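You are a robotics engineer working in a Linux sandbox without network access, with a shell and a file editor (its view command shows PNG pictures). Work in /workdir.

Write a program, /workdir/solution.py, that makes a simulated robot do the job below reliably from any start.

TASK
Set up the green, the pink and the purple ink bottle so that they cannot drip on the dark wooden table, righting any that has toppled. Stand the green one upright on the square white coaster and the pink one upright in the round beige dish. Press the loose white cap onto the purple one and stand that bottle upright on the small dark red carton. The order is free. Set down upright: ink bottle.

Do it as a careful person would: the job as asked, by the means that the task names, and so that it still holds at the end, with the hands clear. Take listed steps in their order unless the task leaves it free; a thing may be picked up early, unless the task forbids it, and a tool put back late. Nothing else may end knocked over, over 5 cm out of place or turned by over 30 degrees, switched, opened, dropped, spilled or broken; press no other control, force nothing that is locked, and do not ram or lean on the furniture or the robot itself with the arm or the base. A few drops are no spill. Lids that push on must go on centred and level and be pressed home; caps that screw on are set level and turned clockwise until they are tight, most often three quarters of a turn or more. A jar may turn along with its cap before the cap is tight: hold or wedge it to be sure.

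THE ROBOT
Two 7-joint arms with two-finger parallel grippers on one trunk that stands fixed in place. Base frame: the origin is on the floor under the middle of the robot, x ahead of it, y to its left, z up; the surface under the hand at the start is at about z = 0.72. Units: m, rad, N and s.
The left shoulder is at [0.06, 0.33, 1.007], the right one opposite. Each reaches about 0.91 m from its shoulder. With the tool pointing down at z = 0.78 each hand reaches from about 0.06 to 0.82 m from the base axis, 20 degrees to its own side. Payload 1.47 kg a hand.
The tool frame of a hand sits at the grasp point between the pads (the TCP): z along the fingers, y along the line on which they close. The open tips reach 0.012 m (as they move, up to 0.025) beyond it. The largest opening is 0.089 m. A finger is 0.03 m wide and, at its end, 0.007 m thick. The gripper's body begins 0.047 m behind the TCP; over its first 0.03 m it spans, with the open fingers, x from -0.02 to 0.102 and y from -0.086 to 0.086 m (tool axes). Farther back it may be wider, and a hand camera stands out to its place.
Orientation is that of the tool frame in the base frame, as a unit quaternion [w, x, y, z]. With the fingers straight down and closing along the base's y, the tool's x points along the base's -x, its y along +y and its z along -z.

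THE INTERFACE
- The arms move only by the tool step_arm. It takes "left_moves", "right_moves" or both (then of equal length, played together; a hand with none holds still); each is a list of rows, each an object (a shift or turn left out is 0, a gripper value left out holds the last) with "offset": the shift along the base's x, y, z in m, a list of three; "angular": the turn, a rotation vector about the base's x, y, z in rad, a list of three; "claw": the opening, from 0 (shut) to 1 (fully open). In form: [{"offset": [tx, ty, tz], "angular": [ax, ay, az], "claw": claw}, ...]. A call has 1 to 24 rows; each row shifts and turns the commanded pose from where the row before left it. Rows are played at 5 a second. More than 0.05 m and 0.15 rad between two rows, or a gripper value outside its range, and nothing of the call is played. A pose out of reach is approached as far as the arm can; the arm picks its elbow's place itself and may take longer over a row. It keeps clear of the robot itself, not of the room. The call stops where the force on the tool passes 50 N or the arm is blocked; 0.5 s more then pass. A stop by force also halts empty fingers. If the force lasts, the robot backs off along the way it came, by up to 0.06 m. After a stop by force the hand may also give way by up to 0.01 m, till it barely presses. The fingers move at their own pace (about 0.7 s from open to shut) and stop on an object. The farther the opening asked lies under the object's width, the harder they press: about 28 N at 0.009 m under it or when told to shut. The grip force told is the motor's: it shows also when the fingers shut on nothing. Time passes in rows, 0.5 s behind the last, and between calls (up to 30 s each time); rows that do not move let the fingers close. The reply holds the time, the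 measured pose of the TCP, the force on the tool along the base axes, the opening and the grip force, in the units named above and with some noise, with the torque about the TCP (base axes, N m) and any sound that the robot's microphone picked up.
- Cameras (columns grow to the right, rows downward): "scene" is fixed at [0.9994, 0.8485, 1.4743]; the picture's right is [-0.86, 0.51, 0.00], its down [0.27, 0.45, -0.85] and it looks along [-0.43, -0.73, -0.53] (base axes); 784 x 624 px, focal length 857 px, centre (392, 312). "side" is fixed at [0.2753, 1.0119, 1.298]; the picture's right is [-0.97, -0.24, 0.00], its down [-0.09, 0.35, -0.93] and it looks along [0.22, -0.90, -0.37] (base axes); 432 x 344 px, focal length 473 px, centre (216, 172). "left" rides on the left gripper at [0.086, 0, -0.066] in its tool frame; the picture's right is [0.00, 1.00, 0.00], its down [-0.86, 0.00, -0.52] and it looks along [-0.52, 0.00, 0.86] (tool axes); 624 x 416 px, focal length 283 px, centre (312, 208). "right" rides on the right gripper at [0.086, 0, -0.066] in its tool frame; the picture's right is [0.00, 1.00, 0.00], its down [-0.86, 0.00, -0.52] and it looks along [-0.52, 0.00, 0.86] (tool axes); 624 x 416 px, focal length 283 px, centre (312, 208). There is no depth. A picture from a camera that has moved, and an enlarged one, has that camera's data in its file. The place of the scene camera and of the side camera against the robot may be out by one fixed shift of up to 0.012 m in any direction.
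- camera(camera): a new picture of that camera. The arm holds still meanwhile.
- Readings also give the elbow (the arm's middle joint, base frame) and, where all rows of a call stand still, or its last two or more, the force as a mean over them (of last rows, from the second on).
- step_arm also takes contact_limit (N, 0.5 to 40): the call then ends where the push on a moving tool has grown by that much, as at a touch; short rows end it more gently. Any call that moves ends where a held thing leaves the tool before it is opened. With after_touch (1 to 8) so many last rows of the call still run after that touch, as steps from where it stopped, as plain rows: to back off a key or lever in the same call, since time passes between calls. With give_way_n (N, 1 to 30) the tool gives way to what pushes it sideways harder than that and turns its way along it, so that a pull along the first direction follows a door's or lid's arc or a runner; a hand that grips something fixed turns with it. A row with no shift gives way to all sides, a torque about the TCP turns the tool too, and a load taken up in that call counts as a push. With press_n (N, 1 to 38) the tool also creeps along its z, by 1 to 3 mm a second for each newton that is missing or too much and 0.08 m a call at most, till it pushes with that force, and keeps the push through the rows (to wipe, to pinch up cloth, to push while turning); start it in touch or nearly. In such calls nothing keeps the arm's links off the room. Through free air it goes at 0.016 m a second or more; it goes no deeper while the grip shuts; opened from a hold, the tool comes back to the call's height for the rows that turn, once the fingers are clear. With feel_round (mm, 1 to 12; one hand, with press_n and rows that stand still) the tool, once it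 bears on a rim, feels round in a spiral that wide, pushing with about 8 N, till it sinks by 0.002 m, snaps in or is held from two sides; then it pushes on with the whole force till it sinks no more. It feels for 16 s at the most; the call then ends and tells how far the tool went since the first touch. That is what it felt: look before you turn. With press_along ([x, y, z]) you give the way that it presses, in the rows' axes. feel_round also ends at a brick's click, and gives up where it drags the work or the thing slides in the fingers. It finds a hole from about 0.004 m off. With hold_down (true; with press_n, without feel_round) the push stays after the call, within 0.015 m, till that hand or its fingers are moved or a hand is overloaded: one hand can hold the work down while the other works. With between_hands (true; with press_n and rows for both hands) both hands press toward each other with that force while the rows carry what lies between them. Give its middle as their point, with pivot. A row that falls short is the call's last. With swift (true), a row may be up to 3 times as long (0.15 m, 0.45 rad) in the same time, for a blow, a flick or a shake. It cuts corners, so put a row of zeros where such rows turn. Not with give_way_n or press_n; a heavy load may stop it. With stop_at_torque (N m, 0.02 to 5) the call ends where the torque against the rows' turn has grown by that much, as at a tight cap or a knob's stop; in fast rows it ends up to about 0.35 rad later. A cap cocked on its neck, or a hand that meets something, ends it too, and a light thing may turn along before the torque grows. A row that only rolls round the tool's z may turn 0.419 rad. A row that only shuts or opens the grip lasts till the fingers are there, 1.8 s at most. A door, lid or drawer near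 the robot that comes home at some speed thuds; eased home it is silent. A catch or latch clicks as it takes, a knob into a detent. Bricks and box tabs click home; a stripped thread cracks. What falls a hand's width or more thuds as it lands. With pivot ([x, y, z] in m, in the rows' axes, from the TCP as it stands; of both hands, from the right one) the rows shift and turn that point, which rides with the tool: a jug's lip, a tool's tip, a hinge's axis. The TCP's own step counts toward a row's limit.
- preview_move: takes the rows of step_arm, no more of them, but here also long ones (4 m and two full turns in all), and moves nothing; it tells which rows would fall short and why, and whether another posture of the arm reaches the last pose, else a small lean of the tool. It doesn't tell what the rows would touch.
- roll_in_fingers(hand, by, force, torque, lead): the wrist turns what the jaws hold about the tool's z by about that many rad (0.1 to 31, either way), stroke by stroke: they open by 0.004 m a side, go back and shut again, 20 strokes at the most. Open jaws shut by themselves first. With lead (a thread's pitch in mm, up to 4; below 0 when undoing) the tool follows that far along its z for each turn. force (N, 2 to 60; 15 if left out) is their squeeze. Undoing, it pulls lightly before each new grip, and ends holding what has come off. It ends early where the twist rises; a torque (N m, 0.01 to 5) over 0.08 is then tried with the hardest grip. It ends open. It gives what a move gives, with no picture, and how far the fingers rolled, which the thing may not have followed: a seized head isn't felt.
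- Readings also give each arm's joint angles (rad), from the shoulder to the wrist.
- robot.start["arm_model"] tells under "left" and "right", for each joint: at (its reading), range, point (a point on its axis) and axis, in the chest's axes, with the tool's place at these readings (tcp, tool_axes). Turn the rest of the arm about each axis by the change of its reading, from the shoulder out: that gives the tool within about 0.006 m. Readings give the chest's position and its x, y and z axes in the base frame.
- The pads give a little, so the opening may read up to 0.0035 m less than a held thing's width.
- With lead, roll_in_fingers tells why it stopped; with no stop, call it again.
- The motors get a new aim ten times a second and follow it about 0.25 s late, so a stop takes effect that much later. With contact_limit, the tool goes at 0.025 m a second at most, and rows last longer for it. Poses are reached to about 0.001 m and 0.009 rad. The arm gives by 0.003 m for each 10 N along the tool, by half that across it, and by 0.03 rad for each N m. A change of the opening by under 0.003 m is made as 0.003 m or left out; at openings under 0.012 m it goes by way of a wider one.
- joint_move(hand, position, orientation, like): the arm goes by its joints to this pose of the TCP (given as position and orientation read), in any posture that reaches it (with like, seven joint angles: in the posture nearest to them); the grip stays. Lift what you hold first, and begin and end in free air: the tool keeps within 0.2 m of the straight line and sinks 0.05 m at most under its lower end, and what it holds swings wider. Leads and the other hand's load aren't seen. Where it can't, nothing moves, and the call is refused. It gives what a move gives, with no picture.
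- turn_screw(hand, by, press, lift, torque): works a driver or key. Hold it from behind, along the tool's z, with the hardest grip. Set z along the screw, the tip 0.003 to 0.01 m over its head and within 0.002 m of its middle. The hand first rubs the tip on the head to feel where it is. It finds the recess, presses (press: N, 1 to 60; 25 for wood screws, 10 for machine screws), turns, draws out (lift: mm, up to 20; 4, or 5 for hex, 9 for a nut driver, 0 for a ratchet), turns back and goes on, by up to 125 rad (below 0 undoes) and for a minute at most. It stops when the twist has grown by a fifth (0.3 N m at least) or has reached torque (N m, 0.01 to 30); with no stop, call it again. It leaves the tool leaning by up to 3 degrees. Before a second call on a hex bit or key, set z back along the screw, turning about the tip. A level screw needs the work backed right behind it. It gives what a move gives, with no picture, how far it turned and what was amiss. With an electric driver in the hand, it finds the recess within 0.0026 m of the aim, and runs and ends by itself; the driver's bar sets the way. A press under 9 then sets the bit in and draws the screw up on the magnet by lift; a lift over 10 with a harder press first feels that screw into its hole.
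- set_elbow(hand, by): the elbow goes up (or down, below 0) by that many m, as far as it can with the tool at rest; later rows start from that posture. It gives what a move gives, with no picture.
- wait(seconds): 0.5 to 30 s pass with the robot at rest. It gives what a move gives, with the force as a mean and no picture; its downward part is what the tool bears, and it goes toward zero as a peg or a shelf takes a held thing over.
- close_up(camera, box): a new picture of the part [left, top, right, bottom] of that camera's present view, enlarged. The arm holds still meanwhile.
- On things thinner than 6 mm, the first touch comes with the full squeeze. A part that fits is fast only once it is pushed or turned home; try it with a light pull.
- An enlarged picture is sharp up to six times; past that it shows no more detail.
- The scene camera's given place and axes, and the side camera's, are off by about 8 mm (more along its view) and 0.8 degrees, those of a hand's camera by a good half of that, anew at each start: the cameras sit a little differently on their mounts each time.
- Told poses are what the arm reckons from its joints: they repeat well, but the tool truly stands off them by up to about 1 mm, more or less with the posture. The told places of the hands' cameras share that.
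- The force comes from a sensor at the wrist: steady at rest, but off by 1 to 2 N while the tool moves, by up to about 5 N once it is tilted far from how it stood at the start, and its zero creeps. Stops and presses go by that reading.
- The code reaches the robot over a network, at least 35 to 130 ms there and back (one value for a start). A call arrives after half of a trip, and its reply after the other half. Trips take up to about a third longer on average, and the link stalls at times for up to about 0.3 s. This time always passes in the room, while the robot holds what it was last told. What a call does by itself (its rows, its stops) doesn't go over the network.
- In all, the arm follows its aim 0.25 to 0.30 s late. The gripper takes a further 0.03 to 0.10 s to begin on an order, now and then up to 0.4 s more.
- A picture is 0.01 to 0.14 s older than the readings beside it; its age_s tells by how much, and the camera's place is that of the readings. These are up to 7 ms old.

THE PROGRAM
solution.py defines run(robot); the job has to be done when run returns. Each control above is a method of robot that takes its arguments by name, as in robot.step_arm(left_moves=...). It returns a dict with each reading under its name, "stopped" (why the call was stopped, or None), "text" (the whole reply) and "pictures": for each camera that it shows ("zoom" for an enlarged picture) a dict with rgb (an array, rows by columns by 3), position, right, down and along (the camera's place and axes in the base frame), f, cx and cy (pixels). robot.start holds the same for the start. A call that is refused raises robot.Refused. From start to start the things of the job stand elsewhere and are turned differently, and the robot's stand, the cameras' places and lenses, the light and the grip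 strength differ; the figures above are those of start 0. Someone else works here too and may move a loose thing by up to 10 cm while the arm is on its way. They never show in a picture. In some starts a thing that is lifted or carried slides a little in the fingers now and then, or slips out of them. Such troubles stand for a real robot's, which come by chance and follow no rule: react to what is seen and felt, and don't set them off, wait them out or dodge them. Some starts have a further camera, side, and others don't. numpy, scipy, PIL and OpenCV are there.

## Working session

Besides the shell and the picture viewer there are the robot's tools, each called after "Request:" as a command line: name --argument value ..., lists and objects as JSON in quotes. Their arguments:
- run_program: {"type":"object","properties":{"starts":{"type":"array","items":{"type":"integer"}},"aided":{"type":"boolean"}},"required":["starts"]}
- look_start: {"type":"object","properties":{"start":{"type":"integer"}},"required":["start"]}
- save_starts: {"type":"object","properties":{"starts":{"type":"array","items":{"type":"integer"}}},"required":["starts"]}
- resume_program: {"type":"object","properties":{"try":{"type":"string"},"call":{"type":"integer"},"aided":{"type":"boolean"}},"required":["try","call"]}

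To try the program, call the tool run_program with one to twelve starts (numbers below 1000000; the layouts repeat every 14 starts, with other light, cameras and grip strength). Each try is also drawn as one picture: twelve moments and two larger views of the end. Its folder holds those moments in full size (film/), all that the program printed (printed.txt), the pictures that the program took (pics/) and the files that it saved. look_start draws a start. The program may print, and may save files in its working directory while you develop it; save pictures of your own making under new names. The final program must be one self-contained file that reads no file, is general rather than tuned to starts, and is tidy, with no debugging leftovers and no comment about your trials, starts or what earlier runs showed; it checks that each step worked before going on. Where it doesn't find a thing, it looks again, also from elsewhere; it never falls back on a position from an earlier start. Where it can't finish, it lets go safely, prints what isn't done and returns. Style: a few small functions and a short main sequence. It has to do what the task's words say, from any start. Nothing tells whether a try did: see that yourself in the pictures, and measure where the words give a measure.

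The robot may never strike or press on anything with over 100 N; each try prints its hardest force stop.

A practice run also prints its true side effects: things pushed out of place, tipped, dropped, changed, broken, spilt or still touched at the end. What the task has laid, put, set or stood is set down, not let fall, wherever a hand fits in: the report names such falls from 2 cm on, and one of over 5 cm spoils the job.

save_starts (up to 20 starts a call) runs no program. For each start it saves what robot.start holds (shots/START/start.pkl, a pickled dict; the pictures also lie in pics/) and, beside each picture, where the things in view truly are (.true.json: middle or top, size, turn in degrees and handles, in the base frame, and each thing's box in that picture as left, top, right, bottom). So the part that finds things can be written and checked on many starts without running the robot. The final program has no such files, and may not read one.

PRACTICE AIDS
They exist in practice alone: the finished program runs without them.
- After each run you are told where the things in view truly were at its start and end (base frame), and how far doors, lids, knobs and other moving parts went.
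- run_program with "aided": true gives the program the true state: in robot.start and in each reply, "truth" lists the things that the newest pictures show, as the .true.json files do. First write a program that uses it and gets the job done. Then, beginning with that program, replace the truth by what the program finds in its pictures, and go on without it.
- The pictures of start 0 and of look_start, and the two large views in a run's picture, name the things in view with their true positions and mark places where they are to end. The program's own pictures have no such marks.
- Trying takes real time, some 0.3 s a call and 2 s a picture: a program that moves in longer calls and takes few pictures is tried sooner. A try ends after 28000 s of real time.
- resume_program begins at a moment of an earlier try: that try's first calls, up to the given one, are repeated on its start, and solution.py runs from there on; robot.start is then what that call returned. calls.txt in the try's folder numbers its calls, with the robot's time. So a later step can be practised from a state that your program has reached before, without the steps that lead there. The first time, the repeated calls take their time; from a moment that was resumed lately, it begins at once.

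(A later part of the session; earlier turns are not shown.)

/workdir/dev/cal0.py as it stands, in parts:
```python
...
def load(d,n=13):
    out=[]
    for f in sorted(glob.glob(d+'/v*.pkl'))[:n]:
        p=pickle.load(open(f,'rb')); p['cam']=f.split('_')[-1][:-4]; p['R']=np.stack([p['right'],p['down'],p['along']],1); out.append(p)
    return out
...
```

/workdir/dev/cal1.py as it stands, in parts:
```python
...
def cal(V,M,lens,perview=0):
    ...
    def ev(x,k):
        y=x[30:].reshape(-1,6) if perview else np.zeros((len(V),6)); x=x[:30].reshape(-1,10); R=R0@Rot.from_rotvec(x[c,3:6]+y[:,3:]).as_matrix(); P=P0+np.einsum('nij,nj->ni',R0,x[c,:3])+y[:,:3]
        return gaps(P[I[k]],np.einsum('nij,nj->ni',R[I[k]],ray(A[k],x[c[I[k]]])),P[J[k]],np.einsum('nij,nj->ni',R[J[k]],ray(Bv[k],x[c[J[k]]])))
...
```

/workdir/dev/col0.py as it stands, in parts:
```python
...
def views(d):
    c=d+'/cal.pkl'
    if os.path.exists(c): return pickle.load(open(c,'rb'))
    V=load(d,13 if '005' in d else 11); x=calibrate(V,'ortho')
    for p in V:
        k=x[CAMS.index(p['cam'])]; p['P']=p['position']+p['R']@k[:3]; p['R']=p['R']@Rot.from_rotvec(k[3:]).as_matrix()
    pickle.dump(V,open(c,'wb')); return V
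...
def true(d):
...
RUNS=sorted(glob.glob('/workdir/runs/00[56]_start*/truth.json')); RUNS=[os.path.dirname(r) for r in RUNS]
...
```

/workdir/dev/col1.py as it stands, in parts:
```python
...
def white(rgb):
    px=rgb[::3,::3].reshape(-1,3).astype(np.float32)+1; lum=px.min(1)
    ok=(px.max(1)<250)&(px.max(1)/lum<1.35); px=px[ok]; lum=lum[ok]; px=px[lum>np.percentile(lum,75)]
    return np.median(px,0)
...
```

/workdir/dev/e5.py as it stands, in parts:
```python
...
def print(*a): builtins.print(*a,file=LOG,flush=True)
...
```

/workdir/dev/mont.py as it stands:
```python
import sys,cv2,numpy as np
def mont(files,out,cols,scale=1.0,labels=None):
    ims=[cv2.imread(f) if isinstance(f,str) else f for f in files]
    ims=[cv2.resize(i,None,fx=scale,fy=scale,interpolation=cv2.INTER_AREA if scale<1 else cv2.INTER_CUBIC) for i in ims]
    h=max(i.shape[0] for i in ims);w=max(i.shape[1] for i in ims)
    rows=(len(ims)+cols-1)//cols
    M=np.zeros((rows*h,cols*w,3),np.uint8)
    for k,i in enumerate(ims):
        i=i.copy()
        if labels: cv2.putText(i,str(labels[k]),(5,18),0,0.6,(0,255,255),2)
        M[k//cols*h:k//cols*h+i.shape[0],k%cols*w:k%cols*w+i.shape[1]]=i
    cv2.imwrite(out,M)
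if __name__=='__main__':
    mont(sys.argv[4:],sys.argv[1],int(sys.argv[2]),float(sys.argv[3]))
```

```bash
cd /workdir/dev; cat > p1_see.py <<'E'
"""Stands three ink bottles on their coaster, dish and carton, and caps the purple one.

The robot surveys the table with both hand cameras, calibrates them against each other, fits
coloured models of the things to the pictures and plans collision-free grasps. It looks again
before every grasp and every set-down, and surveys anew whenever something is not as expected.
"""
import itertools
from dataclasses import dataclass, replace

import cv2
import numpy as np
from scipy import ndimage
from scipy.optimize import least_squares
from scipy.spatial.transform import Rotation

X, Y, Z = np.eye(3)
SIGN = {"left": 1, "right": -1}
OTHER = {"left": "right", "right": "left"}
RANDOM = np.random.default_rng(0)


class Trouble(Exception):
    """A step did not work out: make things safe, look again and plan anew."""


def unit(v):
    return v / np.linalg.norm(v, axis=-1, keepdims=True)


def turn(rotvec):
    return Rotation.from_rotvec(rotvec).as_matrix()


def rotvec(matrix):
    return Rotation.from_matrix(matrix).as_rotvec()


def heading(angle):
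    return np.array([np.cos(angle), np.sin(angle), 0.0])


def along(axis):
    """The least rotation that takes z to this axis."""
    cross = np.cross(Z, axis)
    return turn(cross / max(np.linalg.norm(cross), 1e-9) * np.arccos(np.clip(axis[2], -1, 1)))


# ---------------------------------------------------------------- shapes

# Ranges of hue (degrees), chroma and lightness, in log colour against the camera's white.
COLOURS = {
    "table": ((-29, 2), (0.13, 0.9), (-3.0, -0.35)),
    "green": ((-165, -95), (0.17, 3.0), (-3.0, 1.0)),
    "pink": ((18, 46), (0.42, 3.0), (-1.8, 1.0)),
    "purple": ((40, 90), (0.085, 0.45), (-0.8, 1.0)),
    "red": ((2, 34), (0.17, 0.66), (-3.0, -0.25)),
    "beige": ((-51, -25), (0.11, 0.5), (-0.85, 1.0)),
    "white": ((-999, 999), (-1.0, 0.11), (-0.75, 1.0)),
}
COLOUR = {name: i for i, name in enumerate(COLOURS)}


@dataclass
class Shape:
    """Surface samples (z up from the middle of the base) with area vectors and colours."""
    points: np.ndarray
    areas: np.ndarray
    colours: np.ndarray
    radius: float
    height: float

    def __getitem__(self, pick):
        return replace(self, points=self.points[pick], areas=self.areas[pick], colours=self.colours[pick])


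def lattice(area, spacing):
    i = np.arange(int(area / spacing ** 2) + 12) + 0.5
    return i / len(i), i * 0.6180339887 % 1


def lathe(profile, spacing):
    """A body of revolution; each (height, radius, colour) ends a band of that colour."""
    parts = []
    for (h0, r0, _), (h1, r1, colour) in zip([(0, 0, None)] + profile, profile):
        s, t = lattice(np.pi * (r0 + r1) * np.hypot(h1 - h0, r1 - r0), spacing)
        r, cos, sin = r0 + s * (r1 - r0), np.cos(2 * np.pi * t), np.sin(2 * np.pi * t)
        normals = np.c_[(h1 - h0) * cos, (h1 - h0) * sin, np.full(len(s), r0 - r1)]
        parts.append((np.c_[r * cos, r * sin, h0 + s * (h1 - h0)],
                      normals * (2 * np.pi * r / len(s))[:, None], np.full(len(s), COLOUR[colour])))
    return Shape(*map(np.concatenate, zip(*parts)), max(r for _, r, _ in profile), profile[-1][0])


def block(size, colour, spacing):
    parts = []
    for normal in (X, -X, Y, -Y, Z):
        u, v = np.roll(normal, 1) * size, np.roll(normal, 2) * size
        area = np.linalg.norm(np.cross(u, v))
        s, t = lattice(area, spacing)
        points = (normal + Z) * size / 2 + np.outer(s - 0.5, u) + np.outer(t - 0.5, v)
        parts.append((points, np.tile(normal * area / len(s), (len(s), 1)), np.full(len(s), COLOUR[colour])))
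    return Shape(*map(np.concatenate, zip(*parts)), min(size[:2]) / 2, size[2])


def cap_profile(h):
    return [(h, 0.0075, "white"), (h + 0.0135, 0.0075, "white"),
            (h + 0.022, 0.0023, "white"), (h + 0.022, 0, "white")]


def bottle(colour, r, h, capped):
    profile = [(0, r, colour), (0.009, r, colour), (0.23 * h, r, "white"), (0.31 * h, r, colour),
               (h - 0.0152, r, "white"), (h - 0.0072, r, colour)]
    top = [(h - 0.0018, 0.0075, colour), (h, 0.0075, colour)] + cap_profile(h)[1:]
    return lathe(profile + (top if capped else [(h, 0.0055, colour), (h, 0, colour)]), 0.0028)


SHAPES = {
    "green": bottle("green", 0.0155, 0.08, True),
    "pink": bottle("pink", 0.0135, 0.09, True),
    "purple": bottle("purple", 0.0135, 0.09, False),
    "coaster": block(np.array([0.095, 0.095, 0.004]), "white", 0.003),
    "dish": lathe([(0, 0.034, "beige"), (0.036, 0.047, "beige"), (0.036, 0, "beige")], 0.004),
    "carton": block(np.array([0.08, 0.07, 0.06]), "red", 0.0045),
    "cap": lathe(cap_profile(0), 0.0012),
}
CAPPED_PURPLE = bottle("purple", 0.0135, 0.09, True)
PLACES = {"green": "coaster", "pink": "dish", "purple": "carton"}


@dataclass
class Thing:
    name: str
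    shape: Shape
    p: np.ndarray
    R: np.ndarray

    @property
    def axis(self):
        return self.R[:, 2]

    @property
    def upright(self):
        return self.axis[2] > np.cos(0.14)

    @property
    def middle(self):
        return self.at(self.shape.height / 2)

    @property
    def points(self):
        return self.p + self.shape.points @ self.R.T

    def at(self, height):
        return self.p + height * self.axis


# ---------------------------------------------------------------- seeing

def white_of(rgb):
    pixels = rgb[::3, ::3].reshape(-1, 3) + 1.0
    pixels = pixels[(pixels.max(1) < 250) & (pixels.max(1) < 1.35 * pixels.min(1))]
    return np.median(pixels[pixels.min(1) >= np.percentile(pixels.min(1), 75)], axis=0)


class View:
    """A picture, its camera's pose, and for each colour how well each pixel agrees (-1 to 1)."""

    def __init__(self, camera, picture):
        self.camera, self.rgb, self.f = camera, picture["rgb"], picture["f"]
        self.centre = np.array([picture["cx"], picture["cy"]])
        self.p = np.array(picture["position"], float)
        self.R = np.column_stack([picture["right"], picture["down"], picture["along"]])

    def develop(self, mount, white):
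        self.p, self.R = self.p + self.R @ mount[:3], self.R @ turn(mount[3:])
        log = np.log((cv2.GaussianBlur(self.rgb.astype(np.float32), (0, 0), 0.8) + 8) / np.float32(white + 8))
        a, b = log[..., 0] - log[..., 1], log[..., 2] - log[..., 1]
        values = np.degrees(np.arctan2(b, a)), np.hypot(a, b), log.mean(2)
        maps = [np.min([np.minimum(v - low, high - v) / soft
                        for v, (low, high), soft in zip(values, ranges, (6, 0.04, 0.2))], axis=0)
                for ranges in COLOURS.values()]
        maps = np.clip(np.dstack(maps), -1, 1)
        maps[(values[1] < 0.13) & (values[2] < -1.0)] = 0  # the black fingers tell nothing
        self.maps = np.pad(maps, ((1, 1), (1, 1), (0, 0))).astype(np.float32)
        return self

    def project(self, points):
        local = (points - self.p) @ self.R
        return local[..., :2] / np.maximum(local[..., 2:], 1e-3) * self.f + self.centre

    def pixels(self, points):
        """Indices into maps; what is out of the picture lands on their empty border."""
        uv = self.project(points) + 1
        rows, columns, _ = self.maps.shape
        return np.clip(uv[..., 1], 0, rows - 1).astype(int), np.clip(uv[..., 0], 0, columns - 1).astype(int)

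    def read(self, shape, p, R, colours=None):
        """For a batch of poses: each sample's apparent area and its pixel's agreement."""
        points = p[:, None] + shape.points @ R.transpose(0, 2, 1)
        eye = np.einsum("kij,ki->kj", R, self.p - p)
        facing = eye @ shape.areas.T - (shape.areas * shape.points).sum(1)
        range2 = (eye ** 2).sum(1)[:, None] - 2 * eye @ shape.points.T + (shape.points ** 2).sum(1)
        colours = shape.colours if colours is None else colours
        return np.maximum(facing, 0) / range2 ** 1.5, self.maps[(*self.pixels(points), colours)]


def features(view, table):
    """SIFT features of the picture as seen from straight above, with their rays."""
    lens = np.array([[view.f, 0, view.centre[0] - 0.5], [0, view.f, view.centre[1] - 0.5], [0, 0, 1]])
    warp = lens @ view.R.T @ np.column_stack([Y / 1000, X / 1000, [0.35, -0.45, table + 0.015] - view.p])
    grey = cv2.warpPerspective(cv2.cvtColor(view.rgb, cv2.COLOR_RGB2GRAY), warp, (900, 750),
                               flags=cv2.WARP_INVERSE_MAP | cv2.INTER_CUBIC)
    sift = cv2.SIFT_create(contrastThreshold=0.012, enable_precise_upscale=True)
    keys, codes = sift.detectAndCompute(grey, None)
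    return unit(np.array([(*k.pt, 1) for k in keys]).reshape(-1, 3) @ (np.linalg.inv(lens) @ warp).T), codes


def calibrate(views, table):
    """How each camera truly sits on its mount (shift, turn), and the table's true height."""
    found = [features(view, table) for view in views]
    pairs = [(i, j, found[i][0][a.queryIdx], found[j][0][a.trainIdx])
             for i, j in itertools.combinations(range(len(views)), 2) if min(len(found[i][0]), len(found[j][0])) > 2
             for a, b in cv2.BFMatcher().knnMatch(found[i][1], found[j][1], k=2) if a.distance < 0.8 * b.distance]
    first, second, rays1, rays2 = map(np.array, zip(*pairs))
    cameras = ["left", "right", "scene"]
    owner = [cameras.index(view.camera) for view in views]
    told_p, told_R = np.array([view.p for view in views]), np.array([view.R for view in views])
    prior = np.repeat([0.004, 0.008] * 2 + [0.012, 0.015] + [0.0002, 0.0004] * len(views), 3)

    def meet(x, use):
        """How far the paired rays miss each other, and at what height."""
        mounts = x.reshape(-1, 6)[owner] + x.reshape(-1, 6)[3:]
        p, R = told_p + np.einsum("nij,nj->ni", told_R, mounts[:, :3]), told_R @ turn(mounts[:, 3:])
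        a = np.einsum("nij,nj->ni", R[first[use]], rays1[use])
        b = np.einsum("nij,nj->ni", R[second[use]], rays2[use])
        base, normal = p[second[use]] - p[first[use]], np.cross(a, b)
        reach = (np.cross(base, b) * normal).sum(1) / (normal ** 2).sum(1)
        return (base * unit(normal)).sum(1), p[first[use], 2] + reach * a[:, 2]

    x = np.zeros(len(prior))
    for gate in (0.03, 0.005, 0.002):
        miss, height = meet(x, slice(None))
        use = (abs(miss) < gate) & (height > table - 0.04) & (height < table + 0.18)
        x = least_squares(lambda x: np.r_[meet(x, use)[0] * 4 / gate, x / prior], x,
                          loss="soft_l1", x_scale=prior, ftol=1e-5).x
    height = meet(x, use)[1]
    for window in (0.012, 0.006, 0.003):
        table = np.median(height[abs(height - table) < window])
    return dict(zip(cameras, x.reshape(-1, 6))), table


def score(shape, p, R, views):
    """For a batch of poses: the apparent area that agrees with the pictures, less the rest."""
    return sum(np.prod(view.read(shape, p, R), axis=0).sum(1) for view in views)


def agreement(thing, views):
    area, agrees = np.concatenate([view.read(thing.shape, thing.p[None], thing.R[None]) for view in views], axis=1)
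    return (area * agrees).sum() / max((area * (agrees != 0)).sum(), 1e-12)


def fit(thing, views, shifts, turns=(), rounds=10):
    """Moves the thing by mixes of these shifts and turns until it best matches the views."""
    basis = np.array([(*s, 0, 0, 0) for s in shifts] + [(0, 0, 0, *t) for t in turns])
    arm = thing.p - thing.middle
    mean, spread = np.zeros(len(basis)), np.eye(len(basis))
    for _ in range(rounds):
        tries = mean + np.linalg.cholesky(spread).dot(RANDOM.normal(size=(len(basis), 20 * len(basis)))).T
        moves = tries @ basis
        R = turn(moves[:, 3:])
        scores = score(thing.shape, thing.middle + moves[:, :3] + R @ arm, R @ thing.R, views)
        best = tries[np.argsort(-scores)[:len(tries) // 4]]
        spread = 0.75 * (best - mean).T @ (best - mean) / len(best) + 0.1 * spread
        mean = best.mean(0)
    move = mean @ basis
    return replace(thing, p=thing.middle + move[:3] + turn(move[3:]) @ arm, R=turn(move[3:]) @ thing.R)


def settle(thing, views, table, reach):
    """Fits a thing that is at rest, within about this reach of where it is supposed."""
    if thing.name in ("coaster", "dish", "carton"):
        return fit(thing, views, [X * reach, Y * reach], [Z * reach * 30] * (thing.name != "dish"))
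    sideways = thing.R.T[:2] * min(reach / thing.shape.height * 3, 0.3)
    thing = fit(thing, views, np.eye(3) * reach, sideways)
    if thing.upright:
        thing = replace(thing, p=thing.middle - Z * thing.shape.height / 2, R=np.eye(3))
        if abs(thing.p[2] - table) < 0.0025:
            return fit(replace(thing, p=np.r_[thing.p[:2], table]), views, [X * 0.001, Y * 0.001], rounds=6)
        return fit(thing, views, np.eye(3) * 0.001, rounds=6)
    return thing


def halo(thing, views):
    """How much the thing's own colour goes on beyond its outline (0 to 1)."""
    shares = []
    for view in views:
        outline = view.project(thing.points)
        outline = outline[cv2.convexHull(np.float32(outline), returnPoints=False)[:, 0]]
        outline = outline + unit(outline - outline.mean(0)) * view.f * 0.007 / np.linalg.norm(thing.p - view.p)
        ring = np.linspace(outline, np.roll(outline, 1, 0), 4, endpoint=False).reshape(-1, 2)
        u, v = np.clip(ring + 1, 0, np.array(view.maps.shape[1::-1]) - 1).astype(int).T
        shares += list(view.maps[v, u, thing.shape.colours[0]])
    return np.mean([s > 0 for s in shares if s] or [1])


CELL = 0.005


def grid(table):
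    return np.stack(np.meshgrid(np.arange(0.3, 0.97, CELL), np.arange(-0.45, 0.45, CELL),
                                table + np.arange(0.002, 0.17, CELL), indexing="ij"), axis=-1).astype(np.float32)


def colour_volume(views, cells):
    """For each cell and colour, the agreement of the views that see the cell."""
    total, count = 0, 1.5
    for view in views:
        seen = view.maps[view.pixels(cells)]
        total, count = total + seen, count + (seen[..., :1] != 0)
    return total / count


def guesses(name, shape, volume, cells):
    """Poses that put the thing's colour on a blob of that colour."""
    blob = volume[..., shape.colours[0]]
    size = shape.radius / CELL / 2
    if name in PLACES:
        blob, anchor = ndimage.gaussian_filter(blob, 0.8), [0.005, shape.height - 0.028, shape.height - 0.008]
        turns = [np.eye(3)] + [along(heading(a) * np.cos(t) + Z * np.sin(t))
                               for a in np.arange(0, 6.28, 0.2) for t in (-0.35, 0, 0.35, 0.7)]
    else:
        layer = int(shape.height * (0.4 if name == "cap" else 0.75) / CELL)
        blob, cells = blob[:, :, layer:layer + 1], cells[:, :, layer:layer + 1]
        blob = ndimage.gaussian_filter(blob, size) - 0.7 * ndimage.gaussian_filter(blob, 2.5 * size)
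        anchor = [cells[0, 0, 0, 2] - grid_floor(volume, cells, layer)]
        turns = [turn(Z * a) for a in np.arange(0, 3.14, 0.2)]
    peaks = np.argwhere(blob == ndimage.maximum_filter(blob, 5))
    peaks = peaks[np.argsort(-blob[tuple(peaks.T)])[:8]]
    return [[Thing(name, shape, cells[tuple(k)] - h * R[:, 2], R) for h in anchor for R in turns] for k in peaks]


def grid_floor(volume, cells, layer):
    return cells[0, 0, 0, 2] - 0.002 - layer * CELL


def find(name, shape, views, volume, cells, table, known):
    candidates = []
    for group in guesses(name, shape, volume, cells):
        p, R = np.array([t.p for t in group]), np.array([t.R for t in group])
        thing = group[score(shape[::4], p, R, views).argmax()]
        if all(np.linalg.norm(other.points - thing.middle, axis=1).min() > 0.008 for other in known if name == "cap"):
            candidates.append(thing)
    merit = lambda thing: agreement(thing, views) - (0 if name in PLACES else halo(thing, views))
    rough = [settle(replace(t, shape=shape[::3]), views, table, 0.005) for t in sorted(candidates, key=merit)[-2:]]
    return settle(replace(max(rough, key=merit), shape=shape), views, table, 0.0015)
E
cat > t1.py <<'E'
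import sys,time,pickle,glob,os; sys.path.insert(0,'/workdir/dev')
from p1_see import *
import col0,cal0
def getviews(d):
    raw=cal0.load(d,13 if '005' in d else 11); V=[View(p['cam'],p) for p in raw]; c=d+'/cal2.pkl'
    if not os.path.exists(c): pickle.dump(calibrate(V,.72),open(c,'wb'))
    mounts,table=pickle.load(open(c,'rb'))
    W={k:np.median([white_of(v.rgb) for v in V if v.camera==k],0) for k in mounts}
    return [v.develop(mounts[v.camera],W[v.camera]) for v in V[2:]],table
if __name__=='__main__':
  for d in [col0.RUNS[int(i)] for i in sys.argv[1:]] or col0.RUNS:
    t0=time.time(); V,table=getviews(d); T=col0.true(d); cells=grid(table); vol=colour_volume(V,cells); t1=time.time(); known=[]; o='%s %.4f'%(d[-7:],table)
    for n,s in SHAPES.items():
        t=find(n,s,V,vol,cells,table,known); known.append(t); tr=T[n]
        if n in col0.SH: e=(t.middle-(tr[0]+tr[1]*s.height/2))*1e3; ang=np.degrees(np.arccos(min(1,t.axis@tr[1])))
        else: e=(t.p-tr[0])*1e3; ang=(np.degrees(np.arctan2(t.R[1,0],t.R[0,0])-tr[1])+45)%90-45 if n!='dish' else 0
        o+='|%s %.1f %.1f %.1f %d° %.2f'%(n[:3],*e,ang,agreement(t,V))+('' if n in PLACES else ' h%.1f'%halo(t,V))
    print(o,'t %.0f %.0f'%(t1-t0,time.time()-t1),flush=True)
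E
python t1.py
```

```text
start28 0.7208|gre 6.1 278.8 65.9 121° 0.52|pin -297.2 -407.6 124.2 159° 0.66|pur -211.9 -351.8 107.7 116° 0.62|coa 0.3 -0.3 0.8 0° 0.98 h0.1|dis 3.1 -0.2 0.8 0° 0.85 h0.1|car 1.1 -1.4 0.8 -1° 0.59 h0.1|cap 1.2 -1.1 0.8 0° 0.79 h0.1 t 10 8
start29 0.7198|gre 4.2 283.0 54.5 125° 0.56|pin 235.9 -438.0 91.1 96° 0.45|pur 394.4 -181.6 124.3 136° 0.89|coa -0.0 -0.5 -0.2 0° 0.97 h0.0|dis 1.8 -0.9 -0.2 0° 0.89 h0.0|car 1.2 -0.8 -0.2 0° 0.42 h0.0|cap 0.6 -0.5 -0.1 9° 0.81 h0.0 t 11 8
start30 0.7212|gre 5.2 275.3 78.5 121° 0.54|pin -88.7 -485.0 136.3 153° 0.62|pur 89.2 -261.6 119.3 72° 0.60|coa 0.1 -0.2 1.2 0° 0.98 h0.1|dis 0.7 1.2 1.2 0° 0.88 h0.0|car 0.4 -0.5 1.2 -1° 0.42 h0.0|cap 0.2 0.1 1.9 9° 0.87 h0.0 t 8 7
start31 0.7211|gre -44.9 419.1 104.6 57° 0.72|pin 124.9 404.2 127.4 137° 0.48|pur 1.4 -0.0 1.1 0° 0.72|coa 1.9 -0.6 1.1 0° 0.96 h0.0|dis 3.2 -0.7 1.1 0° 0.84 h0.1|car -1.0 1.3 1.1 0° 0.36 h0.1|cap 2.2 -1.0 1.1 0° 0.76 h0.0 t 10 7
start32 0.7205|gre -274.3 -476.2 38.5 126° 0.41|pin 2.0 -1.7 1.4 0° 0.79|pur 0.5 -1.0 0.5 0° 0.67|coa 1.1 -0.6 0.5 0° 0.97 h0.2|dis 3.4 -1.0 0.5 0° 0.80 h0.1|car 1.2 -2.0 0.5 0° 0.29 h0.1|cap 1.5 -1.4 0.5 0° 0.83 h0.0 t 11 7
start33 0.7194|gre -268.4 -420.6 96.0 83° 0.67|pin -362.7 452.2 59.1 64° 0.58|pur 375.1 514.6 121.3 106° 0.72|coa 0.1 -0.7 -0.6 0° 0.96 h0.1|dis 0.6 -0.3 -0.6 0° 0.64 h0.0|car 0.7 -1.9 -0.6 -1° 0.37 h0.1|cap 0.4 -1.5 -0.6 0° 0.81 h0.0 t 11 6
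start34 0.7219|gre 13.6 290.0 47.6 127° 0.31|pin 0.3 -1.6 3.0 0° 0.64|pur -109.1 -438.1 -9.2 47° 0.58|coa 0.2 -1.1 1.9 0° 0.92 h0.1|dis 0.5 -1.2 1.9 0° 0.85 h0.0|car 0.1 -2.1 1.9 0° 0.42 h0.1|cap 1.1 -1.7 1.9 0° 0.80 h0.0 t 11 6
start35 0.7199|gre -259.3 -432.3 87.3 89° 0.65|pin 0.9 -0.0 0.3 0° 0.67|pur 105.2 597.6 139.2 121° 0.47|coa 0.1 0.3 -0.1 0° 0.79 h0.1|dis 4.3 -0.5 -0.1 0° 0.66 h0.1|car 0.1 -0.3 -0.1 0° 0.27 h0.0|cap 0.7 -0.8 -0.1 0° 0.69 h0.0 t 11 6
start36 0.7198|gre -258.6 -434.6 82.8 98° 0.55|pin 205.8 383.3 126.4 101° 0.55|pur 0.9 0.6 -0.2 0° 0.72|coa 0.4 0.1 -0.2 0° 0.92 h0.1|dis 2.0 -0.5 -0.2 0° 0.72 h0.0|car -0.5 -0.6 -0.2 0° 0.39 h0.1|cap 1.0 -0.2 -0.2 0° 0.77 h0.0 t 7 7
start37 0.7203|gre -263.5 -584.6 68.6 123° 0.85|pin 1.2 -0.8 1.0 0° 0.75|pur 0.3 -1.2 0.3 0° 0.69|coa 0.9 -0.5 0.3 0° 0.79 h0.1|dis 1.7 -3.3 0.3 0° 0.77 h0.0|car 0.5 -0.8 0.3 0° 0.60 h0.1|cap 1.2 -1.4 0.3 0° 0.82 h0.0 t 6 6
start39 0.7202|gre -35.7 375.9 85.0 60° 0.32|pin -252.0 -348.8 154.6 55° 0.84|pur 0.2 -0.1 0.2 0° 0.59|coa 0.2 0.0 0.2 0° 0.91 h0.1|dis 3.0 -1.2 0.2 0° 0.75 h0.0|car 0.4 0.1 0.2 0° 0.44 h0.0|cap 127.4 -46.1 6.0 49° 0.84 h0.1 t 8 6
start40 0.7201|gre 4.1 288.4 39.4 136° 0.32|pin 1.3 0.8 0.9 0° 0.64|pur 0.2 -0.3 0.1 0° 0.62|coa 0.3 -0.3 0.1 0° 0.95 h0.2|dis -0.6 1.5 0.1 0° 0.84 h0.1|car 0.8 -2.3 0.1 -5° 0.31 h0.1|cap 1.3 -1.1 0.1 0° 0.78 h0.0 t 5 6
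start41 0.7204|gre -257.8 -517.2 83.5 119° 1.00|pin -388.3 404.9 53.4 99° 0.64|pur -126.7 599.2 16.4 83° 0.61|coa 2.3 -0.2 0.4 0° 0.74 h0.0|dis 2.5 -0.9 0.4 0° 0.47 h0.1|car 1.5 0.5 0.4 5° 0.18 h0.2|cap 2.2 -0.6 0.4 0° 0.76 h0.0 t 8 6
start43 0.7202|gre 50.8 275.3 77.8 111° 0.39|pin -256.7 -464.6 120.0 95° 0.94|pur -79.9 -198.9 43.3 117° 0.58|coa 0.2 -0.4 0.2 0° 0.91 h0.0|dis 3.6 -0.0 0.2 0° 0.65 h0.1|car 1.8 -0.1 0.2 0° 0.29 h0.1|cap 0.9 -0.2 0.4 9° 0.89 h0.0 t 11 7
start45 0.7195|gre 15.9 443.3 111.3 69° 0.94|pin 1.0 0.5 0.4 0° 0.49|pur -19.4 -94.4 126.1 103° 0.52|coa 1.2 -0.0 -0.5 0° 0.94 h0.0|dis 3.5 -0.5 -0.5 0° 0.82 h0.0|car 0.3 0.5 -0.5 0° 0.57 h0.0|cap 1.6 -1.1 -0.5 0° 0.86 h0.0 t 10 6
```

```bash
cd /workdir/dev; python - <<'E'
s=open('p1_see.py').read()
a=s.index('def agreement'); b=s.index('def fit(')
s=s[:a]+'''def agreement(shape, p, R, views):
    """For a batch of poses: how well the least agreeing colour shows, averaged over the views."""
    groups = (shape.colours[:, None] == np.unique(shape.colours)).astype(float)
    readings = (view.read(shape, p, R) for view in views)
    return np.mean([(area * agrees) @ groups / (area @ groups + 1e-12) for area, agrees in readings], axis=0).min(1)


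'''+s[b:]
a=s.index('CELL = 0.005')
s=s[:a]+'''def merit(thing, views):
    value = agreement(thing.shape, thing.p[None], thing.R[None], views)[0]
    return value if thing.name in PLACES else value - halo(thing, views)


CELL = 0.005


def grid(table):
    return np.stack(np.meshgrid(np.arange(0.3, 0.97, CELL), np.arange(-0.45, 0.45, CELL),
                                table + np.arange(0.5, 34) * CELL, indexing="ij"), axis=-1)


def guesses(name, shape, volume, cells):
    """For each of the strongest blobs of the thing's colour, poses that would explain it."""
    blob = volume[..., shape.colours[0]]
    if name in PLACES:
        blob, anchors = ndimage.gaussian_filter(blob, 0.8), [0.005, 0.27 * shape.height, shape.height - 0.028, shape.height - 0.008]
        turns = [np.eye(3)] + [along(heading(a) * np.cos(rise) + Z * np.sin(rise))
                               for a in np.arange(0, 6.28, 0.2) for rise in (-0.35, 0, 0.35, 0.7)]
    else:
        layer, size = int(shape.height * 0.45 / CELL), shape.radius / CELL / 2
        blob, cells = blob[:, :, layer:layer + 1], cells[:, :, layer:layer + 1]
        blob = ndimage.gaussian_filter(blob, size) - 0.7 * ndimage.gaussian_filter(blob, 2.5 * size)
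        anchors, turns = [(layer + 0.5) * CELL], [turn(Z * a) for a in np.arange(0, 3.14, 0.2)]
    peaks = np.argwhere(blob == ndimage.maximum_filter(blob, 5))
    for k in peaks[np.argsort(-blob[tuple(peaks.T)])[:8]]:
        yield np.array([cells[tuple(k)] - h * R[:, 2] for h in anchors for R in turns]), np.array(turns * len(anchors))


def find(name, shape, views, volume, cells, table, known):
    candidates = []
    for p, R in guesses(name, shape, volume, cells):
        best = agreement(shape[::4], p, R, views).argmax()
        thing = Thing(name, shape[::3], p[best], R[best])
        if all(np.linalg.norm(other.points - thing.middle, axis=1).min() > 0.008 for other in known if name == "cap"):
            candidates.append(thing)
    candidates.sort(key=lambda thing: -merit(thing, views))
    thing = max((settle(t, views, table, 0.005) for t in candidates[:2]), key=lambda t: merit(t, views))
    return settle(replace(thing, shape=shape), views, table, 0.0015)
'''
open('p1_see.py','w').write(s)
s=open('t1.py').read()
s=s.replace("vol=colour_volume(V,cells)","vol=sum(v.maps[v.pixels(cells)] for v in V)/len(V)").replace("agreement(t,V))+('' if n in PLACES else ' h%.1f'%halo(t,V))","merit(t,V))")
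open('t1.py','w').write(s)
E
python t1.py
```

```text
start28 0.7208|gre -30.9 333.3 63.4 37° -0.04|pin 1.5 -1.2 1.7 0° 0.44|pur 0.5 -0.8 0.8 0° 0.30|coa 0.3 -0.3 0.8 0° 0.54|dis 3.1 -0.2 0.8 0° 0.50|car -185.9 -515.0 0.8 6° -0.04|cap 1.2 -1.1 0.8 0° 0.58 t 1 8
start29 0.7198|gre -171.5 269.8 -70.9 10° 0.01|pin 255.2 -504.0 135.9 67° 0.00|pur 0.2 -0.7 -0.2 0° 0.37|coa -0.0 -0.5 -0.2 0° 0.67|dis 0.8 -1.3 -0.2 0° 0.55|car 4.1 -0.6 -0.2 2° 0.15|cap 0.5 -0.4 -0.2 10° 0.58 t 1 8
start30 0.7212|gre 38.6 -2.6 24.2 87° -0.12|pin 0.3 -0.6 1.6 0° 0.28|pur -0.1 0.4 1.2 0° 0.35|coa 0.1 -0.2 1.2 0° 0.64|dis 0.7 1.2 1.2 0° 0.59|car -315.3 -563.0 1.2 14° -0.08|cap 0.1 0.1 1.9 9° 0.62 t 1 8
start31 0.7211|gre 173.1 -303.5 -77.2 151° -0.03|pin 134.0 -401.9 197.1 90° 0.00|pur 1.3 -0.1 1.1 0° 0.31|coa 1.9 -0.5 1.1 0° 0.75|dis 3.4 0.1 1.1 0° 0.52|car 1.6 0.5 1.1 0° 0.29|cap 2.2 -1.0 1.1 0° 0.57 t 1 8
start32 0.7205|gre -260.4 200.1 36.5 21° -0.14|pin 1.7 -1.5 1.3 0° 0.47|pur 0.7 -0.9 0.5 0° 0.29|coa 1.1 -0.6 0.5 0° 0.73|dis 3.4 -1.0 0.5 0° 0.45|car -342.8 368.8 0.5 23° -0.02|cap 1.4 -1.3 0.5 0° 0.55 t 1 8
start33 0.7194|gre -157.7 390.0 -7.1 124° 0.03|pin 0.6 -1.9 -0.6 0° 0.33|pur -0.1 -0.7 -0.6 0° 0.48|coa -0.0 -0.7 -0.6 0° 0.82|dis 0.6 -0.3 -0.6 0° 0.59|car -549.1 440.2 -0.6 -17° 0.00|cap 0.4 -1.5 -0.6 0° 0.73 t 1 6
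start34 0.7219|gre -83.7 410.8 55.7 159° -0.03|pin -263.5 -390.1 167.8 90° 0.00|pur 1.1 -1.2 1.9 0° 0.32|coa -0.0 -1.1 1.9 0° 0.73|dis 1.5 -2.1 1.9 0° 0.80|car 0.1 -2.2 1.9 0° 0.34|cap 123.4 -65.1 7.8 47° 0.76 t 1 7
start35 0.7199|gre -264.5 -478.8 -13.7 135° 0.04|pin 0.6 0.3 0.7 0° 0.40|pur -199.9 641.0 127.9 0° 0.00|coa 0.1 0.4 -0.1 0° 0.69|dis 3.9 -0.2 -0.1 0° 0.53|car -552.1 470.7 -0.1 -7° 0.00|cap 0.8 -0.7 -0.1 0° 0.64 t 1 6
start36 0.7198|gre -316.6 -246.1 108.1 47° -0.00|pin 1.3 1.5 1.3 0° 0.26|pur 0.8 0.5 -0.2 0° 0.58|coa 0.4 0.1 -0.2 0° 0.83|dis 2.5 -0.4 -0.2 0° 0.69|car -473.7 -415.0 -0.2 -36° -0.07|cap 1.0 -0.2 -0.2 0° 0.74 t 1 6
start37 0.7203|gre -355.8 -316.2 34.8 149° 0.00|pin 1.2 -0.8 1.4 0° 0.50|pur 0.3 -1.1 0.3 0° 0.55|coa 0.9 -0.5 0.3 0° 0.65|dis 2.8 -1.1 0.3 0° 0.71|car 0.5 -0.8 0.3 0° 0.49|cap 1.2 -1.4 0.3 0° 0.75 t 1 6
start39 0.7202|gre -291.3 -132.6 106.3 117° -0.00|pin 1.1 -1.0 0.3 0° 0.37|pur 0.1 -0.2 0.2 0° 0.43|coa 0.2 0.0 0.2 0° 0.78|dis 3.8 -1.1 0.2 0° 0.66|car 3.2 -2.1 0.2 0° 0.21|cap 1.1 -0.5 0.2 0° 0.68 t 1 6
start40 0.7201|gre -254.9 197.3 82.3 98° 0.03|pin -366.4 -274.6 201.9 109° -0.08|pur 0.2 -0.2 0.1 0° 0.47|coa 0.4 -0.3 0.1 0° 0.79|dis 0.2 0.3 0.1 0° 0.73|car 214.5 696.2 0.1 -41° 0.00|cap 1.4 -1.0 0.1 0° 0.68 t 1 6
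start41 0.7204|gre -316.3 -562.1 105.6 137° 0.02|pin 1.4 0.1 1.1 0° 0.25|pur 2.5 0.1 0.4 0° 0.46|coa 2.5 -0.5 0.4 0° 0.69|dis 3.4 -0.5 0.4 0° 0.42|car 266.7 -520.2 0.4 -1° -0.01|cap 2.3 -0.6 0.4 0° 0.72 t 1 6
start43 0.7202|gre -38.0 310.2 81.6 47° -0.05|pin -286.2 -506.6 111.2 73° 0.00|pur -0.4 -0.4 0.2 0° 0.26|coa 0.2 -0.2 0.2 0° 0.77|dis 3.8 0.9 0.2 0° 0.51|car -509.4 -481.8 0.2 43° -1.00|cap 0.9 -0.1 0.2 9° 0.77 t 1 6
start45 0.7195|gre 26.9 438.6 85.7 103° -0.00|pin 1.1 0.5 0.3 0° 0.25|pur -17.9 -5.8 4.0 32° 0.10|coa 1.2 -0.0 -0.5 0° 0.92|dis 3.5 -0.5 -0.5 0° 0.75|car 0.2 0.8 -0.5 0° 0.53|cap 1.7 -1.1 -0.5 0° 0.77 t 1 6
```

```bash
cd /workdir/dev; sed -i 's/(area \* agrees) @ groups/(area * (agrees > 0)) @ groups/' p1_see.py; sed -i 's/vol=sum(v.maps\[v.pixels(cells)\] for v in V)/vol=sum(v.maps[v.pixels(cells)]>0 for v in V)/' t1.py; python t1.py
```

```text
start28 0.7208|gre 0.7 -0.1 1.2 0° 0.48|pin 1.5 -1.2 1.7 0° 0.70|pur 0.5 -0.8 0.8 0° 0.55|coa 0.4 -0.3 0.8 0° 0.55|dis 3.1 -0.2 0.8 0° 0.57|car 1.2 -1.5 0.8 -1° 0.51|cap 1.2 -1.1 0.8 0° 0.68 t 1 8
start29 0.7198|gre 0.5 -0.2 -0.4 0° 0.46|pin -17.6 15.2 -10.2 146° 0.39|pur 0.4 -0.6 -0.2 0° 0.53|coa -0.0 -0.5 -0.2 0° 0.68|dis 1.8 -0.9 -0.2 0° 0.60|car 4.9 -1.4 -0.2 0° 0.41|cap 0.5 -0.4 -0.2 10° 0.67 t 1 8
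start30 0.7212|gre -0.0 0.4 1.0 0° 0.43|pin 0.3 -0.5 1.7 0° 0.61|pur -0.1 0.4 1.2 0° 0.52|coa 0.0 -0.2 1.2 0° 0.65|dis 0.7 1.2 1.2 0° 0.66|car 0.1 -0.1 1.2 0° 0.50|cap 0.1 0.1 1.8 9° 0.68 t 1 8
start31 0.7211|gre 2.2 0.0 1.2 0° 0.48|pin 2.1 0.5 2.6 0° 0.48|pur 1.3 -0.0 1.1 0° 0.42|coa 1.9 -0.5 1.1 0° 0.78|dis 2.7 -0.4 1.1 0° 0.62|car 1.0 0.0 1.1 4° 0.46|cap 2.2 -0.9 1.1 0° 0.67 t 1 8
start32 0.7205|gre 1.3 -0.7 0.3 0° 0.52|pin 1.8 -1.6 1.5 0° 0.69|pur 0.5 -1.1 0.5 0° 0.49|coa 1.1 -0.5 0.5 0° 0.75|dis 3.5 -1.2 0.5 0° 0.53|car 1.3 -2.0 0.5 0° 0.40|cap 1.5 -0.9 0.9 8° 0.64 t 1 8
start33 0.7194|gre 0.3 -0.9 -0.7 0° 0.67|pin 0.7 -1.9 -0.6 0° 0.67|pur 0.1 -0.7 -0.6 0° 0.75|coa 0.0 -0.7 -0.6 0° 0.85|dis 0.4 -1.0 -0.6 0° 0.80|car 0.9 -2.2 -0.6 -1° 0.57|cap 0.4 -1.4 -0.6 0° 0.83 t 1 7
start34 0.7219|gre 0.8 -1.0 1.1 0° 0.57|pin 0.3 -1.6 3.0 0° 0.69|pur 1.1 -1.2 1.9 0° 0.62|coa 0.2 -1.1 1.9 0° 0.82|dis 1.3 -2.1 1.9 0° 0.91|car 0.3 -2.2 1.9 0° 0.66|cap 1.1 -1.7 1.9 0° 0.82 t 1 7
start35 0.7199|gre 0.8 -0.2 -0.5 0° 0.75|pin 0.7 0.3 0.9 0° 0.71|pur 28.9 -11.1 15.6 67° 0.38|coa 0.0 0.4 -0.1 0° 0.81|dis 3.9 -0.7 -0.1 0° 0.72|car 0.2 -0.3 -0.1 1° 0.65|cap 0.7 -0.7 -0.1 0° 0.80 t 1 6
start36 0.7198|gre 0.8 0.0 -0.3 0° 0.66|pin 1.4 1.6 0.5 0° 0.62|pur 0.8 0.3 -0.2 0° 0.72|coa 0.4 0.1 -0.2 0° 0.88|dis 2.2 0.7 -0.2 0° 0.81|car -0.1 -0.8 -0.2 0° 0.61|cap 1.0 -0.1 -0.2 0° 0.83 t 1 7
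start37 0.7203|gre 0.8 -0.4 -0.0 0° 0.66|pin 1.8 0.0 0.3 0° 0.75|pur 0.3 -1.2 0.3 0° 0.80|coa 0.8 -0.5 0.3 0° 0.74|dis 2.8 -1.1 0.3 0° 0.82|car 0.5 -0.8 0.3 0° 0.70|cap 1.2 -1.5 0.3 0° 0.83 t 1 7
start39 0.7202|gre 1.2 -0.2 0.2 0° 0.73|pin 1.2 -0.9 0.5 0° 0.67|pur 0.2 -0.2 0.2 0° 0.70|coa 0.2 0.1 0.2 0° 0.81|dis 3.8 -1.1 0.2 0° 0.81|car 0.5 0.1 0.2 0° 0.71|cap 1.1 -0.5 0.2 0° 0.81 t 1 6
start40 0.7201|gre 1.3 -0.1 0.8 0° 0.62|pin 1.2 0.8 0.9 0° 0.59|pur 0.2 -0.2 0.1 0° 0.70|coa 0.4 -0.2 0.1 0° 0.80|dis 0.3 1.6 0.1 0° 0.84|car 0.6 -0.3 0.1 0° 0.65|cap 1.3 -1.0 0.1 0° 0.78 t 1 6
start41 0.7204|gre 1.5 -0.4 0.2 0° 0.60|pin 1.9 0.2 0.6 0° 0.61|pur 2.5 -0.0 0.4 0° 0.70|coa 2.0 -0.3 0.4 0° 0.82|dis 3.2 0.4 0.4 0° 0.64|car 2.2 0.2 0.4 0° 0.52|cap 2.1 -0.7 0.4 0° 0.85 t 1 7
start43 0.7202|gre 0.8 0.4 0.1 0° 0.69|pin 5.0 4.3 0.4 32° 0.65|pur -0.4 -0.4 0.2 0° 0.60|coa 0.2 -0.3 0.2 0° 0.86|dis 3.7 0.9 0.2 0° 0.72|car 1.8 -0.1 0.2 0° 0.57|cap 0.9 -0.2 0.5 9° 0.84 t 1 7
start45 0.7195|gre 1.1 -0.5 -0.7 0° 0.65|pin 0.9 0.6 0.5 0° 0.62|pur 0.9 0.5 -0.5 0° 0.50|coa 1.2 -0.0 -0.5 0° 0.96|dis 3.2 -0.5 -0.5 0° 0.87|car 0.1 0.6 -0.5 0° 0.74|cap 1.7 -1.1 -0.5 0° 0.84 t 1 7
```

```bash
cd /workdir/dev; cat > t2.py <<'E'
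from t1 import *
from mont import mont
d=col0.RUNS[int(sys.argv[1])]; n=sys.argv[2]
V,table=getviews(d); T=col0.true(d); cells=grid(table); vol=sum(v.maps[v.pixels(cells)]>0 for v in V)/len(V); s=SHAPES[n]
tr=Thing(n,s,T[n][0],along(T[n][1])); print('true',tr.p,tr.axis,merit(tr,V))
for p,R in guesses(n,s,vol,cells):
    a=agreement(s[::4],p,R,V); b=a.argmax(); print(p[b].round(3),R[b][:,2].round(2),a[b].round(2))
ims=[]
for v in V:
    u,w=v.project(tr.middle).astype(int); 
    if 40<u<v.rgb.shape[1]-40 and 40<w<v.rgb.shape[0]-40:
        im=v.rgb[w-40:w+40,u-40:u+40,::-1]; m=v.maps[w-39:w+41,u-39:u+41]; k=np.dstack([m[...,COLOUR['white']],m[...,COLOUR['table']],m[...,COLOUR[n]]])
        ims.append(np.vstack([im,(k*127+127).astype(np.uint8)]))
mont(ims,'m0.png',9,2.2)
E
python t2.py 7 purple; cp m0.png m1.png; python t2.py 1 pink; python mont.py m0.png 1 1 m1.png m0.png
```

```text
true [ 0.551 -0.198  0.72 ] [0. 0. 1.] 0.533386235618792
[ 0.559 -0.261  0.745] [-0.17  0.74  0.64] 0.49
[ 0.523 -0.284  0.741] [0.34 0.88 0.34] 0.2
[ 0.56  -0.19   0.718] [0. 0. 1.] 0.22
[ 0.558 -0.228  0.761] [-0.46 -0.82 -0.34] 0.17
[ 0.562 -0.153  0.82 ] [0.28 0.71 0.64] 0.14
[ 0.55  -0.215  0.698] [0. 0. 1.] 0.27
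[ 0.63  -0.195  0.802] [-1.   -0.06 -0.  ] 0.3
[ 0.63  -0.211  0.792] [-0.99  0.14 -0.  ] 0.32
true [0.65784148 0.10523049 0.7624171 ] [ 0.40352277 -0.82734428  0.39073113] 0.14672916764779895
[0.704 0.043 0.799] [-0.8   0.48 -0.34] 0.3
[0.679 0.063 0.724] [-0.8   0.48 -0.34] 0.16
[0.709 0.054 0.801] [-0.89  0.31 -0.34] 0.29
[0.628 0.089 0.777] [ 0.89 -0.46  0.  ] 0.24
[0.723 0.036 0.852] [-0.59  0.81  0.  ] 0.1
[0.678 0.108 0.724] [ 0.36 -0.68  0.64] 0.19
[0.675 0.138 0.703] [-0.5  -0.58  0.64] 0.13
[ 0.627 -0.048  0.889] [ 0.65  0.67 -0.34] 0.04
```

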